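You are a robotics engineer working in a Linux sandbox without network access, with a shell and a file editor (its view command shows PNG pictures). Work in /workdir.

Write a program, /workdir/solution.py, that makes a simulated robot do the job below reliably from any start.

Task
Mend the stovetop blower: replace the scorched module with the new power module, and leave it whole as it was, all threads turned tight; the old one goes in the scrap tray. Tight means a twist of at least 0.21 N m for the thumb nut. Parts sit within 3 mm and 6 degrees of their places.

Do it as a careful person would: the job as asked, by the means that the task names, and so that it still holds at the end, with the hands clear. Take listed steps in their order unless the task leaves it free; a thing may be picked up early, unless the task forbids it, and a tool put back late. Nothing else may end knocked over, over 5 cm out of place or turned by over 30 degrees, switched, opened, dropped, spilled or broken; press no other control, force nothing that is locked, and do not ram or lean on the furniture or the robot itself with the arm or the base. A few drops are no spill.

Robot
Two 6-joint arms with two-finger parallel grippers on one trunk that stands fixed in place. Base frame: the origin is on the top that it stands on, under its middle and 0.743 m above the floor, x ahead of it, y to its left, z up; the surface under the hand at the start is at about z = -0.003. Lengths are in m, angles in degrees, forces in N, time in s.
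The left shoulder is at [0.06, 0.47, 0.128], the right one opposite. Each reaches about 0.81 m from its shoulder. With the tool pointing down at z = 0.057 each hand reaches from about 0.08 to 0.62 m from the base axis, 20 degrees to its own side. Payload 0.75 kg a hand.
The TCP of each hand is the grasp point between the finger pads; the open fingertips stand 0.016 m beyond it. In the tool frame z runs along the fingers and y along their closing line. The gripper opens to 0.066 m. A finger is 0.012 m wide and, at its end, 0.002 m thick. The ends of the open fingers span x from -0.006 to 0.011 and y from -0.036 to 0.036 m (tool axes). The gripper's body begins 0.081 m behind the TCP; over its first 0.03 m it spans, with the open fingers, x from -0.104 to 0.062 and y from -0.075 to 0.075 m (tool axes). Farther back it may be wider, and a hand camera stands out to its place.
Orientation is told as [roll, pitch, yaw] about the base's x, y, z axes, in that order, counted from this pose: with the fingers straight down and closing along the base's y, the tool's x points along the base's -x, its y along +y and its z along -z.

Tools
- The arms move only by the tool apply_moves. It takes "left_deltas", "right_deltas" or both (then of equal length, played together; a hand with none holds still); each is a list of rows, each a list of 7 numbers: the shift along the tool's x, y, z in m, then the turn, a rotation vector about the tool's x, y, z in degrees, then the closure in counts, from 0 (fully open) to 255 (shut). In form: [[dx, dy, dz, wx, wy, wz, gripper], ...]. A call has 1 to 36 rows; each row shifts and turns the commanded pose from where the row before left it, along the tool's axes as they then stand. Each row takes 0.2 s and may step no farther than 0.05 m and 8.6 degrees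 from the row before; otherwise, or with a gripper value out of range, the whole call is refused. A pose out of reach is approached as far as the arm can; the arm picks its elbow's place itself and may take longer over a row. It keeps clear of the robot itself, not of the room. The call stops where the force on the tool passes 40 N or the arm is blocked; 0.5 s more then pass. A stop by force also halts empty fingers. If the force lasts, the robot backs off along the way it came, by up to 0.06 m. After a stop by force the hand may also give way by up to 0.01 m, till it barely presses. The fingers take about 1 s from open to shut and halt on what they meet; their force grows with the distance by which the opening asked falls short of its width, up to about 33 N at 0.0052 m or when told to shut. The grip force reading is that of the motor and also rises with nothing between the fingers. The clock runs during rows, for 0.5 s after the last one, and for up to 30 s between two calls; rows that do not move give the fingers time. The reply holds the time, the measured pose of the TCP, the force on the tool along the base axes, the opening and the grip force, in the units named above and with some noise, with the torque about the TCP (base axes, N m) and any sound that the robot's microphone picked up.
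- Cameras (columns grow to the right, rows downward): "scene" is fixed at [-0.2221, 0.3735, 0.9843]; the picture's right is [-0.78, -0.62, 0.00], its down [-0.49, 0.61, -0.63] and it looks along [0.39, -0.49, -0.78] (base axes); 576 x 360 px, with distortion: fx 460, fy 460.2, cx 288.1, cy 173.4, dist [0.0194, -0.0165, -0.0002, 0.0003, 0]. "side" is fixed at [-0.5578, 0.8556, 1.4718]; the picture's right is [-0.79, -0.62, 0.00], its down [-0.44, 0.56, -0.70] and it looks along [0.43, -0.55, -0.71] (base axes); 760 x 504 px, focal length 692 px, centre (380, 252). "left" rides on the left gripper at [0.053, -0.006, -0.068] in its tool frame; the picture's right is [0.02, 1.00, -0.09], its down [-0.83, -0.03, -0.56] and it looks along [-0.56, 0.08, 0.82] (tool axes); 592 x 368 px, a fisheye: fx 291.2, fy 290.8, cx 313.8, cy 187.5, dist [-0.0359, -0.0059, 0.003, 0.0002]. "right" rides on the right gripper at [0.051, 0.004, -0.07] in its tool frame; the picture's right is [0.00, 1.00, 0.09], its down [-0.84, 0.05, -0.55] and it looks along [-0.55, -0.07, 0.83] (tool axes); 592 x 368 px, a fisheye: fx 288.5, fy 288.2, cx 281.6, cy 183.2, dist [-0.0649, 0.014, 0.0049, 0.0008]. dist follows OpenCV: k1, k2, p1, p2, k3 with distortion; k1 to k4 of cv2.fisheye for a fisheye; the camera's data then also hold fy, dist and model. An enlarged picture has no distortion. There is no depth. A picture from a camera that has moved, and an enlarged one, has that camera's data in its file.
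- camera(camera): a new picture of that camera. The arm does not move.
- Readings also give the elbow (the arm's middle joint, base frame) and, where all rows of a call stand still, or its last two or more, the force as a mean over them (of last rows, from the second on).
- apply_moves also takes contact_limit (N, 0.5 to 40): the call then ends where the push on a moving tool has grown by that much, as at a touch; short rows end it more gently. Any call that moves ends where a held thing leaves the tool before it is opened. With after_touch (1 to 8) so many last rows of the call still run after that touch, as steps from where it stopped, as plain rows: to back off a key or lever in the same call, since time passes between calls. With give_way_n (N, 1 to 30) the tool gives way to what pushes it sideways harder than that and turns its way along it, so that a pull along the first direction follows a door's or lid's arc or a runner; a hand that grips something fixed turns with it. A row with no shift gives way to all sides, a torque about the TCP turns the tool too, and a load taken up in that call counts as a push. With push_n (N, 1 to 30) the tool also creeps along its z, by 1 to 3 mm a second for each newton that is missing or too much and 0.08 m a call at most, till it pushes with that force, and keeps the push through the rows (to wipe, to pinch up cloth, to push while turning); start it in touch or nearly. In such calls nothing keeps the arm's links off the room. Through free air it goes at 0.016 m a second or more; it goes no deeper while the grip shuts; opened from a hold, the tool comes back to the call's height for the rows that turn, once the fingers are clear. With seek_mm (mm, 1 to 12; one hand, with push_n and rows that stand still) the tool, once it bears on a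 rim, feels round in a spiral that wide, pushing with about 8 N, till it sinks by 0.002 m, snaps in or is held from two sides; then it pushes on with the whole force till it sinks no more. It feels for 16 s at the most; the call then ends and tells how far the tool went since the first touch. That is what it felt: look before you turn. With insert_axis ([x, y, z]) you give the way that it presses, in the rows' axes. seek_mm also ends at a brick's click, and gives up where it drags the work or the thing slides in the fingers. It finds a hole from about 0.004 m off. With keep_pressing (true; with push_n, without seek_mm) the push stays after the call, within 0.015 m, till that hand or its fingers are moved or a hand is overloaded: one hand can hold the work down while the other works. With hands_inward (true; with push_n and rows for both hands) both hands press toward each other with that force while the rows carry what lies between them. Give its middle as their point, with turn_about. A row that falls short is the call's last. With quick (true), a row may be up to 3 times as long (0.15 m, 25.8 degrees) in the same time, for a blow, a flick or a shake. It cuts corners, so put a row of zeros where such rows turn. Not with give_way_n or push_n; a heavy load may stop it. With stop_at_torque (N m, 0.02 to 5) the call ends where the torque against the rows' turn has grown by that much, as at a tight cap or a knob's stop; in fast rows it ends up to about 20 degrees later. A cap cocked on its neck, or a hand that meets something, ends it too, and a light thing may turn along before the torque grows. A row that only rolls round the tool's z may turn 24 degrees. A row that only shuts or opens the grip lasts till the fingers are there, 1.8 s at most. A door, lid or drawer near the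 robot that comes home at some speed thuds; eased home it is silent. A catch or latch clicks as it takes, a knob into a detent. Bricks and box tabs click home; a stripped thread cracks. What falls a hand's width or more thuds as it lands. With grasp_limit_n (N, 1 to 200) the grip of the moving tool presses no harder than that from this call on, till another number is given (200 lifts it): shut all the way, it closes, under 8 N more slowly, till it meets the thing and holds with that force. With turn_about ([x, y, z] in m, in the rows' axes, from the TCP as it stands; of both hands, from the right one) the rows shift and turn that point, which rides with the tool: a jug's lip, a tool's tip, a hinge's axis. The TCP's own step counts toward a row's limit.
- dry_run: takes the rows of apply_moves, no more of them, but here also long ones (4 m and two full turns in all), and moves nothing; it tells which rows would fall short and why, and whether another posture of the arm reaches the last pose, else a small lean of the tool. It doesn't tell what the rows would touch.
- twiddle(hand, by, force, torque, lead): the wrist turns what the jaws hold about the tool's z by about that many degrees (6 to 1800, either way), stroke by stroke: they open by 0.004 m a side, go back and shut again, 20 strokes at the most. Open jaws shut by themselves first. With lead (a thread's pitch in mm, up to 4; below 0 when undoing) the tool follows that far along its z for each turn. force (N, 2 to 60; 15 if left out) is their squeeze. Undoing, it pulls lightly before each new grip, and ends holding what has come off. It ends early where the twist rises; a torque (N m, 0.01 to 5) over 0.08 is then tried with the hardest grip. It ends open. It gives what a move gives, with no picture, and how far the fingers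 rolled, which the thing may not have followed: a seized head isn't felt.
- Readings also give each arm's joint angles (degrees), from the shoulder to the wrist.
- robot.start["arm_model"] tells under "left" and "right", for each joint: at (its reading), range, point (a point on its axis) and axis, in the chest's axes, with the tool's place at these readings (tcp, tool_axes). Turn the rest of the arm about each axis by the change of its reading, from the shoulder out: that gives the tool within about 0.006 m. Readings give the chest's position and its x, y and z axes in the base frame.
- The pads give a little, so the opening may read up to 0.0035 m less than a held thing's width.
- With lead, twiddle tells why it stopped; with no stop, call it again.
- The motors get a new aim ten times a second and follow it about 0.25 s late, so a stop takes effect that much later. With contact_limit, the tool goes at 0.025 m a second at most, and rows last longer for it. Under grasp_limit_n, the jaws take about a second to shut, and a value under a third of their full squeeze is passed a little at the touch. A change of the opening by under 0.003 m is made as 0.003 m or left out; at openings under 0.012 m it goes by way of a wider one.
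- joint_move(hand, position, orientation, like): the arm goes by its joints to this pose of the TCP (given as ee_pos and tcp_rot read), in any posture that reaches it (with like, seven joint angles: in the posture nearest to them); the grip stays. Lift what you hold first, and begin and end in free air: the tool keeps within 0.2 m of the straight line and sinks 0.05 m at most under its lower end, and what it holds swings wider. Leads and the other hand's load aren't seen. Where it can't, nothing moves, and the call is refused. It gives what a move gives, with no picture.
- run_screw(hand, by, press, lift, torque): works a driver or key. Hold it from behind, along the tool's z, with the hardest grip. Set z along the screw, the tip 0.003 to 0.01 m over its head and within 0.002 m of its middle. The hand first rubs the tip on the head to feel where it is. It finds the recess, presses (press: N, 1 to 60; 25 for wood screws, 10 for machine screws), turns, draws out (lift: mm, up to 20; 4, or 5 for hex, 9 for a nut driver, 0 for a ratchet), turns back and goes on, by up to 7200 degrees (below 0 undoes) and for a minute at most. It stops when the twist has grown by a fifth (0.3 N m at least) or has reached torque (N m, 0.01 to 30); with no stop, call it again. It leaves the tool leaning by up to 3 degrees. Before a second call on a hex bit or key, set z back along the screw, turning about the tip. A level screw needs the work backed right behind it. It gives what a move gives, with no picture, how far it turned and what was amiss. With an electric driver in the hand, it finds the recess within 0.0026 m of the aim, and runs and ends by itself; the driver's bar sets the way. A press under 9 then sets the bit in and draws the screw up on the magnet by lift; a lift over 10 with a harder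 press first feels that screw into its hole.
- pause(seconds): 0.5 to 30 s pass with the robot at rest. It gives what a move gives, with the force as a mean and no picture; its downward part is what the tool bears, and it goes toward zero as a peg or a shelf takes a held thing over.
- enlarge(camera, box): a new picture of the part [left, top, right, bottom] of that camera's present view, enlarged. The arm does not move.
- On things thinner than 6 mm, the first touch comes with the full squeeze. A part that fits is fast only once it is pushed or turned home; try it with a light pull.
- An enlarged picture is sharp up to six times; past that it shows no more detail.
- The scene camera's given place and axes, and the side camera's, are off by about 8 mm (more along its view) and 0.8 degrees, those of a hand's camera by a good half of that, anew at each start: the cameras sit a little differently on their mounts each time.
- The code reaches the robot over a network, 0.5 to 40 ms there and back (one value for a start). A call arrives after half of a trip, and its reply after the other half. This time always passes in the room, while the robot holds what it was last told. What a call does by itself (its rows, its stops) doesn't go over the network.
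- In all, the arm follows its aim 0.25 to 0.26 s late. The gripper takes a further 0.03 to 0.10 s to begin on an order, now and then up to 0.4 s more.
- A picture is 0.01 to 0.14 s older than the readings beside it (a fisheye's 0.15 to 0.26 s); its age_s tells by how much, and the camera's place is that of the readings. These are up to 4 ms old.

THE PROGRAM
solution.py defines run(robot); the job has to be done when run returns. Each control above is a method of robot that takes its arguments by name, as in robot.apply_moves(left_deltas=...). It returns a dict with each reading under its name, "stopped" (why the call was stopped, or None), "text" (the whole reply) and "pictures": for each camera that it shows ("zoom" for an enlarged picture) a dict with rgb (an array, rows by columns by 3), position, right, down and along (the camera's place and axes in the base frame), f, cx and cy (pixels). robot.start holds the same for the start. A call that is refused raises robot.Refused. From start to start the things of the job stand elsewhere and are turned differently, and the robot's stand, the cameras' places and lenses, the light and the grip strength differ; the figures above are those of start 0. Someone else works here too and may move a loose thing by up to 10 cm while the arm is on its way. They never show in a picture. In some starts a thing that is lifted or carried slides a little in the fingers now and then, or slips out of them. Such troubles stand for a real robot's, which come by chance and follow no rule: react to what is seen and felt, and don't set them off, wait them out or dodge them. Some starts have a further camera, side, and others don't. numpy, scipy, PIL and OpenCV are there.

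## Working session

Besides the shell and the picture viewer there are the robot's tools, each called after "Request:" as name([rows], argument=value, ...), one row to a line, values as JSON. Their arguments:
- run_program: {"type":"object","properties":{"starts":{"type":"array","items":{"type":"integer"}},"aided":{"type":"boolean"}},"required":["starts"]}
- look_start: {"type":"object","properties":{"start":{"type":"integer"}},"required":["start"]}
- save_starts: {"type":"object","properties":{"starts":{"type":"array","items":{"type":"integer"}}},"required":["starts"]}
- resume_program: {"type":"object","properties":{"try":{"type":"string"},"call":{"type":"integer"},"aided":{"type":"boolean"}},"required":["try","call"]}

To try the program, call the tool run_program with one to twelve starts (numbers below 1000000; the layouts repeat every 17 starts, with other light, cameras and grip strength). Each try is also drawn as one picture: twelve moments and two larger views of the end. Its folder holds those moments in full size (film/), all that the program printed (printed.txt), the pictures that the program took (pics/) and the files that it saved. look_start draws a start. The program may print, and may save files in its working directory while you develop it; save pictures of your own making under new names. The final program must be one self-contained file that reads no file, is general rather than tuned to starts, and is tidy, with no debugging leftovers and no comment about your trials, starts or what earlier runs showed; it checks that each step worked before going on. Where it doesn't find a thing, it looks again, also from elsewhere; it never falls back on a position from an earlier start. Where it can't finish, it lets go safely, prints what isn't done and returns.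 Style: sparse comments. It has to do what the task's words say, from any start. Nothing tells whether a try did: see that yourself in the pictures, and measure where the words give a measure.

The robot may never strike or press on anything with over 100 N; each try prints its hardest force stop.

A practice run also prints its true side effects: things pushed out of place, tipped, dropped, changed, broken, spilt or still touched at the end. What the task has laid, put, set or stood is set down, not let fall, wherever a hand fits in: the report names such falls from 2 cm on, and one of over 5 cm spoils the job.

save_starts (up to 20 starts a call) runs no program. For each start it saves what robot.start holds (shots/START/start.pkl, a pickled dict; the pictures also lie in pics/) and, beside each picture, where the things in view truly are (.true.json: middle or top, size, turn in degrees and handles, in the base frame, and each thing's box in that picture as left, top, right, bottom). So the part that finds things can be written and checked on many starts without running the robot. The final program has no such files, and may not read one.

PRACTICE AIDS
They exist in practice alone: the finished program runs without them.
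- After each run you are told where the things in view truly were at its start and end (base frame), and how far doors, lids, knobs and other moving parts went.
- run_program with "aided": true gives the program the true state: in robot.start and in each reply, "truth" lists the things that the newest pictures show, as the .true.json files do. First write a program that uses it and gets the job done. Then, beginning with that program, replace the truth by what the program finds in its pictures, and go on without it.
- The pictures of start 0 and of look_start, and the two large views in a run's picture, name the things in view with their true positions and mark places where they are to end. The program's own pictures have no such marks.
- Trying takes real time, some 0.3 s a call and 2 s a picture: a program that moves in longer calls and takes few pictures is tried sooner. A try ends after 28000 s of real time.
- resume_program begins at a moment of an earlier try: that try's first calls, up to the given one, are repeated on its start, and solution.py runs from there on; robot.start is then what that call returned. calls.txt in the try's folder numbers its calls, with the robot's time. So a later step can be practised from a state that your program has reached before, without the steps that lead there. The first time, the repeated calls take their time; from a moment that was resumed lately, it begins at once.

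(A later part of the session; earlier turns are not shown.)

View /workdir/pics/m.png

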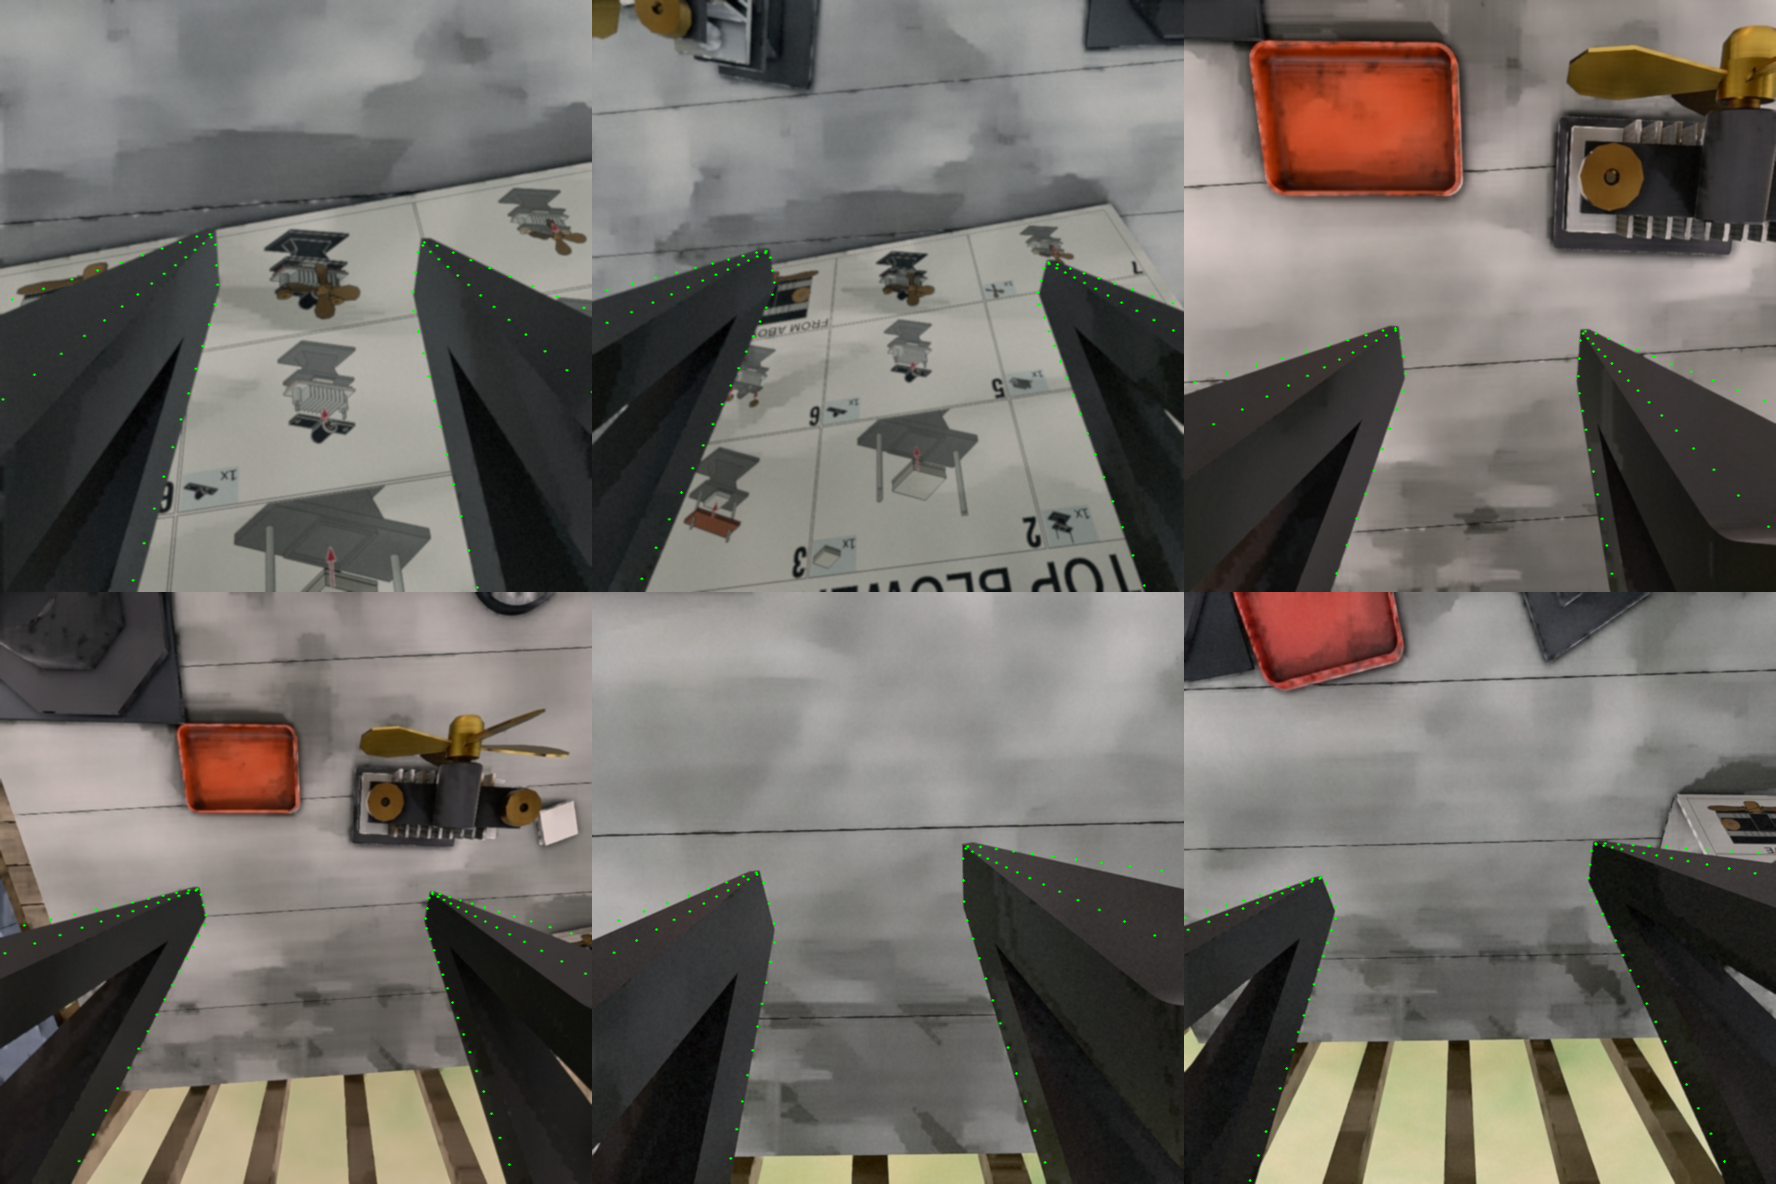

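```bash
cd /workdir && ls -la . dev dev/parts && ls runs | tail -30
```

```text
.:
total 80
drwxr-xr-x  7 agent agent  4096 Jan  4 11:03 .
drwxr-xr-x 22 root  root   4096 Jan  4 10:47 ..
drwxr-xr-x  4 agent agent  4096 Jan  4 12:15 dev
-rw-r--r--  1 agent agent   540 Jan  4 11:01 mont.py
drwxr-xr-x  2 agent agent  4096 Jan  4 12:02 pics
drwxr-xr-x 45 agent agent  4096 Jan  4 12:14 runs
drwxr-xr-x 19 agent agent  4096 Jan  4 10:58 shots
-rw-r--r--  1 agent agent   593 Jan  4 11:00 show_truth.py
-rw-r--r--  1 agent agent 33966 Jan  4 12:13 solution.py
drwxr-xr-x  3 agent agent  4096 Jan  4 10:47 start0

dev:
total 88
drwxr-xr-x 4 agent agent 4096 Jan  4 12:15 .
drwxr-xr-x 7 agent agent 4096 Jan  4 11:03 ..
drwxr-xr-x 2 agent agent 4096 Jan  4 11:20 __pycache__
-rw-r--r-- 1 agent agent 1645 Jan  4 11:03 base0.py
-rw-r--r-- 1 agent agent 2167 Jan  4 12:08 cal.pkl
-rw-r--r-- 1 agent agent 2400 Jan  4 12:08 cal0.py
-rw-r--r-- 1 agent agent 2013 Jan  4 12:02 collect.py
-rw-r--r-- 1 agent agent 1479 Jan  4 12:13 debug0.py
-rw-r--r-- 1 agent agent 1513 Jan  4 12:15 dims.py
-rw-r--r-- 1 agent agent 2592 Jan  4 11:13 errfit.py
-rw-r--r-- 1 agent agent 5501 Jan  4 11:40 exp.py
-rw-r--r-- 1 agent agent 2478 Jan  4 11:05 geo.py
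-rw-r--r-- 1 agent agent 1130 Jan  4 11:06 kin.py
-rw-r--r-- 1 agent agent  449 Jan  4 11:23 last.py
-rw-r--r-- 1 agent agent 1710 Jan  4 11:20 nut0.py
-rw-r--r-- 1 agent agent 1879 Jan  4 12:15 off.py
drwxr-xr-x 2 agent agent 4096 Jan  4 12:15 parts
-rw-r--r-- 1 agent agent  805 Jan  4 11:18 plot.py
-rw-r--r-- 1 agent agent 5357 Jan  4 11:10 sfm.py
-rw-r--r-- 1 agent agent 2664 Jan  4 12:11 t.py

dev/parts:
total 52
drwxr-xr-x 2 agent agent 4096 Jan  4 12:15 .
drwxr-xr-x 4 agent agent 4096 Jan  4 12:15 ..
-rw-r--r-- 1 agent agent 5141 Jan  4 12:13 1_geometry.py
-rw-r--r-- 1 agent agent 2933 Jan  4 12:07 2_models.py
-rw-r--r-- 1 agent agent 9766 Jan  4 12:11 3_vision.py
-rw-r--r-- 1 agent agent 8759 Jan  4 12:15 4_arm.py
-rw-r--r-- 1 agent agent 5884 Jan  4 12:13 5_survey.py
015_start3
016_start3
017_start3
018_start3
019_start3
020_start3
021_start17
021_start23
021_start28
021_start31
022_start18
022_start19
022_start21
022_start22
022_start24
022_start25
022_start26
022_start27
022_start29
022_start30
022_start32
022_start33
023_start34
023_start35
023_start36
023_start40
023_start44
023_start45
023_start46
023_start48
```

```bash
cd /workdir && cat dev/parts/1_*.py dev/parts/2_*.py
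```

```text
"""Mend the stovetop blower: strip it down, swap its module, and build it up again."""
import itertools

import cv2
import numpy as np
from scipy.optimize import least_squares
from scipy.spatial import ConvexHull
from scipy.spatial.transform import Rotation

MM = 0.001
DEG = np.pi / 180


class Trouble(Exception):
    """A step that could not be done."""


# ---------------------------------------------------------------- poses

def pose(position=(0, 0, 0), rotation=None):
    T = np.eye(4)
    T[:3, 3] = position
    if rotation is not None:
        T[:3, :3] = rotation
    return T


def shift(x=0.0, y=0.0, z=0.0):
    return pose((x, y, z))


def turn(x=0.0, y=0.0, z=0.0):
    return pose(rotation=cv2.Rodrigues(np.array([x, y, z], float) * DEG)[0])


def inverse(T):
    return np.linalg.inv(T)


def apply(T, points):
    return np.asarray(points) @ T[:3, :3].T + T[:3, 3]


def nudge(T, step):
    """Shifts T and turns it about its own origin, both along the outer axes."""
    return pose(T[:3, 3] + step[:3], turn(*step[3:6])[:3, :3] @ T[:3, :3])


def offset(A, B):
    """The step that nudges A into B."""
    swing = Rotation.from_matrix(B[:3, :3] @ A[:3, :3].T).as_rotvec(degrees=True)
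    return np.r_[B[:3, 3] - A[:3, 3], swing]


def raised(T, height):
    return shift(z=height) @ T


def heading(vector):
    return np.arctan2(vector[1], vector[0]) / DEG


def length(vectors):
    return np.linalg.norm(vectors, axis=-1)


def unit(vectors):
    return vectors / (length(vectors)[..., None] + 1e-12)


# ---------------------------------------------------------------- shapes

def block(xs, ys, zs):
    return np.array(list(itertools.product(xs, ys, zs)), float)


def drum(x, y, radius, zs, sides=24):
    angles = np.arange(sides) * 2 * np.pi / sides
    return np.array([(x + radius * np.cos(a), y + radius * np.sin(a), z) for z in zs for a in angles])


def stitches(a, b, normal, other, spacing):
    """Rows of point, tangent and the two face normals along one edge."""
    count = max(1, round(length(b - a) / spacing))
    return [np.r_[a + (b - a) * (k + 0.5) / count, unit(b - a), normal, other] for k in range(count)]


class Shape:
    """Convex solids, with points along their edges."""

    def __init__(self, solids, edges):
        self.solids, self.edges = solids, edges

    @classmethod
    def build(cls, solids, holes=(), scale=1.0, spacing=2.5):
        hulls, edges = [], []
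        for corners in solids:
            hull = ConvexHull(corners)
            planes = np.unique(hull.equations.round(5), axis=0)
            hulls.append((planes * [1, 1, 1, scale * MM], corners[hull.vertices] * scale * MM))
            for i, k in np.ndindex(hull.neighbors.shape):
                j = hull.neighbors[i, k]
                normals = hull.equations[[i, j], :3]
                if i < j and normals[0] @ normals[1] < 0.9999:
                    edges += stitches(*corners[np.delete(hull.simplices[i], k)], *normals, spacing)
        for x, y, z, radius in holes:
            rim = drum(x, y, radius, [z], 20)
            for a, b in zip(rim, np.roll(rim, 1, 0)):
                edges += stitches(a, b, (0, 0, 1), (0, 0, 0), spacing)
        edges = np.array(edges)
        edges[:, :3] *= scale * MM
        return cls(hulls, edges)

    @classmethod
    def union(cls, shapes):
        return cls([s for shape in shapes for s in shape.solids], np.vstack([s.edges for s in shapes]))

    def at(self, T):
        back = inverse(T)
        edges = (self.edges.reshape(-1, 3) @ T[:3, :3].T).reshape(-1, 12)
        edges[:, :3] += T[:3, 3]
        return Shape([(planes @ back, apply(T, corners)) for planes, corners in self.solids], edges)

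    def corners(self):
        return np.vstack([corners for _, corners in self.solids])

    def outline(self, eye):
        """Creases that face the eye, and the silhouettes of round faces."""
        points, _, first, second = np.split(self.edges, 4, axis=1)
        facing = [((eye - points) * normal).sum(1) > 0 for normal in (first, second)]
        crease = (first * second).sum(1) < 0.7
        return self.edges[np.where(crease, facing[0] | facing[1], facing[0] ^ facing[1]), :6]

    def hides(self, eye, points, slack=-0.15 * MM):
        hidden = np.zeros(len(points), bool)
        for planes, _ in self.solids:
            rate = (points - eye) @ planes[:, :3].T + 1e-12
            cut = (slack - planes[:, :3] @ eye - planes[:, 3]) / rate
            hidden |= np.where(rate < 0, cut, 0).max(1) < np.where(rate > 0, cut, 1).min(1).clip(max=1)
        return hidden

    def distance(self, points, limit=0.03):
        for planes, corners in self.solids:
            near = ((points > corners.min(0) - limit) & (points < corners.max(0) + limit)).all(1)
            if near.any():
                limit = min(limit, (points[near] @ planes[:, :3].T + planes[:, 3]).max(1).min())
                if limit < 0:
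                    break
        return limit

    def clearance(self, other, limit=0.03):
        limit = other.distance(self.edges[:, :3], limit)
        return limit if limit < 0 else self.distance(other.edges[:, :3], limit)


# ---------------------------------------------------------------- the parts, in mm at scale 1

STUD_X, STUD_TOP = 50, 156.5
SEAT = {"foot": 0, "module": 78, "copper": 90, "sink": 98, "bracket": 136, "nut": 143}
SHAFT = shift(z=25) @ turn(x=90)
BLADE = ((9, 4), (25, 11), (48, 16), (64, 12), (70, 4))


def bores(z):
    return [(x, 0, z, 3.2) for x in (-STUD_X, STUD_X)]


def propeller(angle):
    blade = np.array([(r, side * w, t) for r, w in BLADE for side in (-1, 1) for t in (-1, 1)])
    blades = [apply(shift(z=37) @ turn(z=angle + 90 * k) @ turn(x=24), blade) for k in range(4)]
    return [apply(SHAFT, solid) for solid in blades + [drum(0, 0, 11, (30, 55), 16)]]


def model(kind, scale, angle=0.0):
    studs = (-STUD_X, STUD_X)
    if kind == "foot":
        rims = [block((-23, 23), (s * 21, s * 23), (78, 80)) for s in (-1, 1)]
        solids = [block((-62, 62), (-42, 42), (0, 9)), block((-62, 62), (-26, 26), (70, 78))]
        solids += rims + [apply(turn(z=90), rim) for rim in rims]
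        solids += [np.vstack([drum(x, 0, 2.5, (78, STUD_TOP - 0.6), 16), drum(x, 0, 1.9, [STUD_TOP], 16)]) for x in studs]
        return Shape.build(solids, (), scale)
    if kind == "module":
        return Shape.build([block((-20, 20), (-20, 20), (0, 12))], (), scale, 1.5)
    if kind == "copper":
        return Shape.build([block((-60, 60), (-20, 20), (0, 8))], bores(8), scale)
    if kind == "sink":
        fins = [block((x - 1.1, x + 1.1), (-25, 25), (6, 36)) for x in np.linspace(-39, 39, 9)]
        tubes = [drum(x, 0, 7, (6, 38)) for x in studs]
        return Shape.build([block((-62, 62), (-25, 25), (0, 6))] + fins + tubes, bores(38), scale, 4)
    if kind == "bracket":
        solids = [block((-60, 60), (-15, 15), (0, 7)), apply(SHAFT, drum(0, 0, 14, (-16, 27)))]
        return Shape.build(solids + propeller(angle), bores(7), scale)
    if kind == "nut":
        return Shape.build([drum(0, 0, 12.8, (5, 15), 36), drum(0, 0, 7, (0, 5))], [(0, 0, 15, 3)], scale)
    walls = [block((-62, 62), (s * 44.5, s * 47.5), (4, 24)) for s in (-1, 1)]
    walls += [block((s * 59, s * 62), (-47.5, 47.5), (4, 24)) for s in (-1, 1)]
    return Shape.build(walls + [block((-62, 62), (-47.5, 47.5), (0, 4))], spacing=5)


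FINGER = Shape.build([np.vstack([block((-2.6, 7.8), (0, 1.5), [16.8]), block((-20, 21), (6, 26), [-36]),
                                 block((-27, 27), (8.5, 28), (-55, -72))])], spacing=4)
PALM = Shape.build([block((-20, 20), (-50, 50), (-58, -73)), block((-33, 33), (-75, 75), (-75, -102)),
                    block((30, 66), (-22, 22), (-68, -125)), block((-110, -30), (-23, 23), (-93, -140)),
                    block((-35, 35), (-35, 35), (-100, -230))], spacing=8)
PAD = shift(2.6 * MM, 0, 16.8 * MM)


def fingers(gap):
    return Shape.union([FINGER.at(np.diag([1, side, 1, 1.0]) @ shift(y=gap / 2)) for side in (-1, 1)])


def hand(gap):
    return Shape.union([fingers(gap), PALM])
```

```bash
cd /workdir && cat dev/parts/3_*.py dev/parts/4_*.py
```

```text
# ---------------------------------------------------------------- vision

def camera_pose(picture):
    u, _, v = np.linalg.svd(np.column_stack([picture[k] for k in ("right", "down", "along")]))
    return pose(picture["position"], u @ v)


def pixels(lens, points):
    """Picture places of points that are given in the camera's own axes."""
    if lens.get("model") == "fisheye":
        radius = length(points[..., :2]) + 1e-12
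        angle = np.arctan2(radius, points[..., 2]).clip(max=1.4)
        gain = angle * np.polyval([*lens["dist"][::-1], 1], angle ** 2) / radius
    else:
        gain = 1 / points[..., 2].clip(min=1e-4)
    return points[..., :2] * gain[..., None] * [lens["f"], lens.get("fy", lens["f"])] + [lens["cx"], lens["cy"]]


def sample(image, places):
    return cv2.remap(image, places.astype("f4"), None, cv2.INTER_LINEAR, borderValue=(90, 90, 90))


def tint(colour, image):
    """How well each pixel of a white-balanced plan view has this colour, from 0 to 1."""
    r, g, b = cv2.split(cv2.GaussianBlur(image, (0, 0), 1) + 6)
    warm, red = (r - b) / (r + b), (r - g) / (r + g)
    if colour == "brass":
        return np.clip(np.minimum(warm * 6 - 0.5, 3.6 - red * 8), 0, 1)
    if colour == "red":
        return np.clip(red * 8 - 1.6, 0, 1)
    level = (r + g + b) / 3
    level = level / (cv2.medianBlur((level / 2).clip(0, 255).astype("u1"), 101) * 2.0 + 1)
    if colour == "white":
        return np.clip(np.minimum(level * 5 - 5, 2 - abs(warm) * 8), 0, 1)
    return np.clip(3.2 - level * 3.2, 0, 1)


class View:
    """A hand camera's picture, with the joint angles at which it was taken."""

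    def __init__(self, arm, picture):
        self.arm, self.q, self.gap, self.lens = arm, arm.q, arm.gap, picture
        self.mount = inverse(arm.forward(arm.q)) @ camera_pose(picture)
        image = np.asarray(picture["rgb"], "f4") / arm.white
        self.image = cv2.GaussianBlur(image * np.float32(130 / max(np.percentile(image, 80), 15)), (0, 0), 0.8)
        self.size = np.array(image.shape[1::-1])

    def tool(self, errors=None):
        return self.arm.tool(self.q, errors)

    def camera(self, errors=None):
        return self.tool(errors) @ nudge(self.mount, (self.arm.errors if errors is None else errors)[11:17])

    def shows(self, points, covers=()):
        camera = self.camera()
        local = apply(inverse(camera), points)
        places = pixels(self.lens, local)
        shown = (places > 4).all(1) & (places < self.size - 5).all(1) & (unit(local)[:, 2] > 0.55)
        shown[shown] = ~fingers(self.gap).at(self.tool()).hides(camera[:3, 3], points[shown], self.arm.doubt)
        for cover in covers:
            shown[shown] = ~cover.hides(camera[:3, 3], points[shown])
        return shown

    def edges(self, shape, T, covers=()):
        """The shape's edge points and tangents that this picture can show."""
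        edges = shape.outline(apply(inverse(T), self.camera()[:3, 3]))
        return edges[self.shows(apply(T, edges[:, :3]), [shape.at(T), *covers])]

    def trace(self, edges, relative, reach):
        """Seeks each edge across its direction; gives the places found, the normals and the strengths."""
        if not len(edges):
            return np.zeros((0, 2)), np.zeros((0, 2)), np.zeros(0)
        places = pixels(self.lens, apply(relative, edges[:, :3]))
        along = unit(pixels(self.lens, apply(relative, edges[:, :3] + 1e-5 * edges[:, 3:])) - places)
        across = along[:, ::-1] * [1, -1]
        steps = np.arange(-reach - 2, reach + 3)
        line = places[:, None] + steps[:, None] * across[:, None]
        strips = [sample(self.image, line + k * along[:, None]) for k in (-2, 0, 2)]
        profile = sum(strips) / 3
        slope = length(profile[:, 2:] - profile[:, :-2])
        before, middle, after = slope[:, :-2], slope[:, 1:-1], slope[:, 2:]
        floor = 2.5 + 0.03 * length(profile[:, 2:-2]) + 0.7 * length(strips[2] - strips[0])[:, 2:-2]
        strength = (middle >= before) * (middle > after) * middle ** 2 / (middle ** 2 + floor ** 2)
        best = np.arange(len(edges)), (strength * middle ** 0.3 * np.exp(-(steps[2:-2] / reach) ** 2 * 1.5)).argmax(1)
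        fraction = (after - before)[best] / (2 * (2 * middle - before - after)[best].clip(min=1e-3))
        return places + (steps[2:-2][best[1]] + fraction.clip(-0.5, 0.5))[:, None] * across, across, strength[best]

    def agreement(self, shape, T, covers=()):
        """The share of the shape's edges that the picture has where they should be."""
        edges, relative = self.edges(shape, T, covers), inverse(self.camera()) @ T
        found, _, strength = self.trace(edges, relative, 3)
        miss = length(found - pixels(self.lens, apply(relative, edges[:, :3])))
        return (strength * np.exp(-(miss / 1.8) ** 2)).sum() / (len(edges) + 5)

    def plan(self, centre, half, cell):
        """The picture laid out on the level plane through centre, and that plane's points."""
        steps = np.arange(-half, half + 1) * cell
        grid = np.stack([*np.meshgrid(steps, steps), np.zeros((len(steps),) * 2)], -1) + centre
        camera = self.camera()
        blur = 0.4 * cell * self.lens["f"] / length(camera[:3, 3] - centre)
        image = cv2.GaussianBlur(self.image, (0, 0), blur) if blur > 0.6 else self.image
        return sample(image, pixels(self.lens, apply(inverse(camera), grid))), grid

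    def match(self, shape, guesses, radius, covers=(), colour=None, keep=3):
        """Slides each guessed pose over the picture; gives the best (score, pose) pairs."""
        eye, corners = self.camera()[:3, 3], apply(guesses[0], shape.corners())
        centre = np.r_[guesses[0][:2, 3], np.percentile(corners[:, 2], 60)]
        cell = float(np.clip(length(eye - centre) / 300, 0.5 * MM, MM))
        span = int(radius / cell)
        rim = int((length(corners - centre).max() * 1.2 + 0.01) / cell)
        image, _ = self.plan(centre, span + rim, cell)
        gy, gx = np.gradient(np.log(cv2.GaussianBlur(image, (0, 0), 0.7) + 25), axis=(0, 1))
        field = np.stack([(gx * gx - gy * gy).sum(-1), (2 * gx * gy).sum(-1)], -1)
        field /= (gx * gx + gy * gy).sum(-1)[..., None] + 0.04 ** 2
        hue = tint(colour, image).astype("f4") if colour else None
        results = []
        for T in guesses:
            placed = shape.at(T)
            edges = placed.outline(eye)
            edges = edges[~placed.hides(eye, edges[:, :3])]
            whole = len(edges)
            if radius < 0.06:
                edges = edges[self.shows(edges[:, :3], covers)]
            rays = np.stack([edges[:, :3], edges[:, :3] + 1e-5 * edges[:, 3:]]) - eye
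            spots = (eye - centre + rays * (centre - eye)[2] / rays[..., 2:].clip(max=-1e-3))[..., :2] / cell
            spots = spots[:, (abs(spots[0]) < rim - 1).all(1)]
            if spots.shape[1] < 15:
                continue
            dx, dy = unit(spots[1] - spots[0]).T
            cells = (spots[0] + rim).round().astype("i4")
            stencil = np.zeros((2 * rim + 1, 2 * rim + 1, 2), "f4")
            np.add.at(stencil, (cells[:, 1], cells[:, 0]), np.c_[dy * dy - dx * dx, -2 * dx * dy])
            score = cv2.matchTemplate(field, stencil, cv2.TM_CCORR) / (len(cells) * whole) ** 0.5
            if colour:
                patch = cv2.fillConvexPoly(np.zeros(stencil.shape[:2], "f4"), cv2.convexHull(cells), 1)
                score = (score + 0.1) * cv2.matchTemplate(hue, patch / patch.sum(), cv2.TM_CCORR) ** 2
            for _ in range(keep):
                _, top, _, spot = cv2.minMaxLoc(score)
                results.append((top, shift(*(np.array(spot) - span) * cell) @ T))
                cv2.circle(score, spot, max(5, span // 12), -1, -1)
        return sorted(results, key=lambda result: -result[0])[:keep]


def adjust(sightings, spread, reaches, start=None):
    """Fits values with the given prior spread so that the edges fall on those in the pictures.

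    Each sighting is a view, its edges, and their pose in the camera as a function of the values.
    """
    spread = np.array(spread, float)
    values = np.zeros(len(spread)) if start is None else np.array(start, float)
    for reach in reaches:
        rows, misses, weights = [], [], []
        for view, edges, relative in sightings:
            found, across, strength = view.trace(edges, relative(values), reach)
            trials = values + np.vstack([0 * spread, np.diag(spread) * 1e-3])
            gaps = np.array([((pixels(view.lens, apply(relative(v), edges[:, :3])) - found) * across).sum(1)
                             for v in trials])
            rows.append((gaps[1:] - gaps[0]).T * 1e3)
            misses.append(gaps[0])
            weights.append(strength ** 2 * 100 / (len(edges) + 50))
        rows, misses, weights = np.vstack(rows), np.concatenate(misses), np.concatenate(weights)
        step = np.zeros(len(spread))
        for _ in range(5):
            trust = weights / (1 + ((misses + rows @ step) / (0.45 * reach)) ** 2) ** 2 * (3 / reach) ** 2
            step = -np.linalg.solve(rows.T * trust @ rows + np.eye(len(spread)), rows.T * trust @ misses + values / spread)
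        values = values + step * spread
    return values


def refine(views, shape, T, spread, covers=(), reaches=(8, 5, 3, 3, 3)):
    """The pose near T at which the shape fits the views, and how well it fits."""
    sightings = [(view, view.edges(shape, T, covers), lambda step, back=inverse(view.camera()): back @ nudge(T, step))
                 for view in views]
    fitted = nudge(T, adjust(sightings, spread, reaches))
    return max(view.agreement(shape, fitted, covers) for view in views), fitted


def best_of(results):
    return max(results, key=lambda result: result[0], default=(0.0, None))


# ---------------------------------------------------------------- arms

DOWN = turn(y=180)
OPEN = 0.066
UPPER_ARM, FOREARM, WRIST = np.array([0.05955, 0, 0.3]), 0.3, 0.1997
JOINT_LOW = np.array([-170, -95, 26, -120, 22, -171])
JOINT_HIGH = np.array([170, 66, 168, 120, 122, 171])
# base shift and tilt, joint offsets, camera shift and turn
ERROR_SPREAD = np.r_[[0.012] * 3, 0.3, 0.3, 2.5, 1, 1, 3, 2, 3, [0.006] * 3, [0.5] * 3]


class Kinematics:
    """One arm's geometry in degrees, with the errors that the pictures reveal."""

    def __init__(self, side):
        self.side, self.sign = side, 1 if side == "left" else -1
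        self.shoulder = np.array([0.06, 0.47 * self.sign, 0.1281])
        self.errors = np.zeros(len(ERROR_SPREAD))
        self.doubt = 8 * MM

    def forward(self, q):
        upper = pose(self.shoulder) @ turn(z=q[0]) @ turn(y=q[1]) @ pose(UPPER_ARM)
        return upper @ turn(y=q[2]) @ shift(z=FOREARM) @ turn(z=q[3]) @ turn(y=q[4]) @ turn(z=q[5]) @ shift(z=WRIST)

    def backward(self, T):
        wrist = T[:3, 3] - T[:3, 2] * WRIST - self.shoulder
        upper, crook = length(UPPER_ARM), np.arctan2(UPPER_ARM[0], UPPER_ARM[2])
        bend = np.arccos(np.clip((wrist @ wrist - upper ** 2 - FOREARM ** 2) / (2 * upper * FOREARM), -1, 1))
        lift = np.arctan2(length(wrist[:2]), wrist[2]) - np.arctan2(FOREARM * np.sin(bend), upper + FOREARM * np.cos(bend))
        rest = (turn(z=heading(wrist)) @ turn(y=(lift + bend) / DEG)).T @ T
        return np.array([heading(wrist), (lift - crook) / DEG, (bend + crook) / DEG, heading(rest[:2, 2]),
                         np.arccos(np.clip(rest[2, 2], -1, 1)) / DEG, heading([-rest[2, 0], rest[2, 1]])])

    def footing(self, errors):
        return pose(self.shoulder + errors[:3]) @ turn(*errors[3:5]) @ pose(-self.shoulder)

    def tool(self, q, errors=None):
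        errors = self.errors if errors is None else errors
        return self.footing(errors) @ self.forward(q + errors[5:11])

    def joints(self, T):
        return self.backward(inverse(self.footing(self.errors)) @ T) - self.errors[5:11]

    def reaches(self, *poses):
        return all(((q > JOINT_LOW) & (q < JOINT_HIGH)).all() for q in map(self.joints, poses))


class Arm(Kinematics):
    """Drives one arm joint by joint, allowing for how far each joint trails its command."""

    def __init__(self, robot, side):
        super().__init__(side)
        self.robot, self.closure, self.squeeze = robot, 0, 200
        self.white = np.ones(3, "f4")
        self.lag = np.array([[-0.1, -0.1, 0, -0.15, -0.3, -0.1], [0.1, 1.6, 0.8, 0.1, 0.3, 0.15]])
        self.load = self.hold = None
        self.read(robot.start)
        self.command, self.aim = self.forward(self.q), self.q
        self.lens = robot.start["pictures"][side]
        self.mount = inverse(self.command) @ camera_pose(self.lens)

    def read(self, reply):
        rotation = Rotation.from_euler("xyz", reply[self.side + "_tcp_rot"], degrees=True).as_matrix()
        self.q = self.backward(pose(reply[self.side + "_ee_pos"], rotation) @ DOWN)
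        self.gap = reply[self.side + "_finger_gap"]
        self.twist = reply[self.side + "_moment"][2]

    def here(self):
        return self.tool(self.q)

    def jump(self, q):
        """A move by the joints, which also sets the commanded pose outright."""
        T = self.forward(q)
        position = T[:3, 3].round(4)
        angles = Rotation.from_matrix((T @ DOWN)[:3, :3]).as_euler("xyz", degrees=True).round(1)
        like = np.insert(q * [-self.sign, 1, 1, -self.sign, 1, -self.sign], 2, 0)
        self.read(self.robot.joint_move(hand=self.side, position=position.tolist(), orientation=angles.tolist(),
                                        like=like.tolist()))
        self.command = pose(position, Rotation.from_euler("xyz", angles, degrees=True).as_matrix()) @ DOWN
        self.aim = self.backward(self.command)

    def row(self):
        step = offset(np.eye(4), inverse(self.command) @ self.forward(self.aim))
        step = np.r_[step[:3].round(4), step[3:].round(1)]
        self.command = self.command @ nudge(np.eye(4), step)
        return [*step.tolist(), self.closure]

    def rows(self, path, start=None):
        last, rows = self.q if start is None else start, []
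        for q in path:
            moving = abs(q - last) > 0.1
            self.aim = np.where(moving, q - np.where(q > last, *self.lag), self.aim)
            last = np.where(moving, q, last)
            rows.append(self.row())
        return rows

    def rest(self, count=2):
        return [[0] * 6 + [self.closure]] * count

    def jaw_rows(self, gap, count=1):
        self.closure = int(np.clip(round(255 * (1 - gap / OPEN)), 0, 255))
        return self.rest(count)

    def play(self, rows):
        for first in range(0, len(rows), 36):
            batch = rows[first:first + 36]
            quick = any(length(row[:3]) > 0.049 or length(row[3:6]) > 8.5 for row in batch)
            reply = self.robot.apply_moves(**{self.side + "_deltas": batch}, grasp_limit_n=self.squeeze, quick=quick)
            self.read(reply)
            if reply["stopped"] or "out of reach" in reply["text"]:
                self.jump(self.q)
                raise Trouble(reply["stopped"] or "a pose was out of reach")

    def jaws(self, gap, squeeze=None):
        self.squeeze = squeeze or self.squeeze
        self.play(self.jaw_rows(gap, 3))

    def follow(self, path, free=True):
        """Goes through these joint angles; in free air it learns the joints' lag from where they end."""
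        drift = path[-1] - [self.q, *path][max(0, len(path) - 5)]
        self.play(self.rows(path) + self.rest())
        if free:
            for lag, moved in zip(self.lag, (drift > 0.3, drift < -0.3)):
                lag += 0.5 * moved * np.clip(self.q - self.aim - lag, -0.3, 0.3)

    def line(self, goal, pace):
        start = self.here()
        step = offset(start, goal)
        count = int(max(2, np.ceil(length(step[:3]) / pace), np.ceil(length(step[3:]) / 5)))
        return [self.joints(nudge(start, step * k / count)) for k in range(1, count + 1)]

    def move(self, goal, pace=0.012, free=True):
        self.follow(self.line(goal, pace), free)

    def settle(self, goal, tolerance=MM, tries=3, pace=0.012):
        for _ in range(tries):
            self.move(goal, pace)
            if length(offset(self.here() @ PAD, goal @ PAD)[:3] * [1, 1, 0.7]) < tolerance:
                break

    def wrist_to(self, q, carried, goal):
        """Joint angles that bring a frame in the hand over goal and into line with it, by the wrist alone."""
        def miss(angles):
            return offset(self.tool(angles) @ carried, goal)[[0, 1, 5]]

        q = q.copy()
        for _ in range(3):
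            slopes = np.array([miss(q) - miss(q + 0.01 * np.eye(6)[j]) for j in (3, 4, 5)]).T * 100
            q[3:] += np.linalg.solve(slopes, miss(q))
        return q

    def trim(self, carried, goal, tries=5):
        """Small steps stick, so each wrist joint that is off draws back and runs up again."""
        for _ in range(tries):
            q = self.wrist_to(self.q, carried, goal)
            wrong = abs(q - self.q) > [1, 1, 1, 0.1, 0.1, 0.3]
            if not wrong.any():
                break
            q = np.where(wrong, q, self.q)
            self.follow([q - back * wrong for back in (0.8, 0.8, 0.8, 0.4, 0, 0)])

    def glance(self):
        return View(self, self.robot.camera(camera=self.side)["pictures"][self.side])

    def zoom(self, points, margin=0.01):
        camera = self.here() @ nudge(self.mount, self.errors[11:])
        local = apply(inverse(camera), points)
        size = np.array(self.lens["rgb"].shape[1::-1])
        places = pixels(self.lens, local).clip(0, size)
        half = np.ptp(places, axis=0).max() / 2 + margin * self.lens["f"] / length(local).mean()
        half = np.clip(half, 50, size[1] / 2)
        middle = np.clip((places.min(0) + places.max(0)) / 2, half, size - half)
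        box = np.r_[middle - half, middle + half].astype(int).tolist()
        return View(self, self.robot.enlarge(camera=self.side, box=box)["pictures"]["zoom"])

    def viewpoint(self, target, height, spin=0, outward=0, sideways=0):
        """A tool pose at about that height from which target is seen clear of the fingers, or None."""
        for more in range(0, 60, 6):
            T = turn(z=heading(target - self.shoulder)) @ turn(sideways, -outward - more) @ turn(z=spin) @ DOWN
            sight = T[:3, :3] @ [-0.25, 0, 0.97]
            T[:3, 3] = target + sight * (height + 0.065 - target[2]) / sight[2] - T[:3, :3] @ self.mount[:3, 3]
            if sight[2] < -0.5 and self.reaches(T):
                return T
        return None
```

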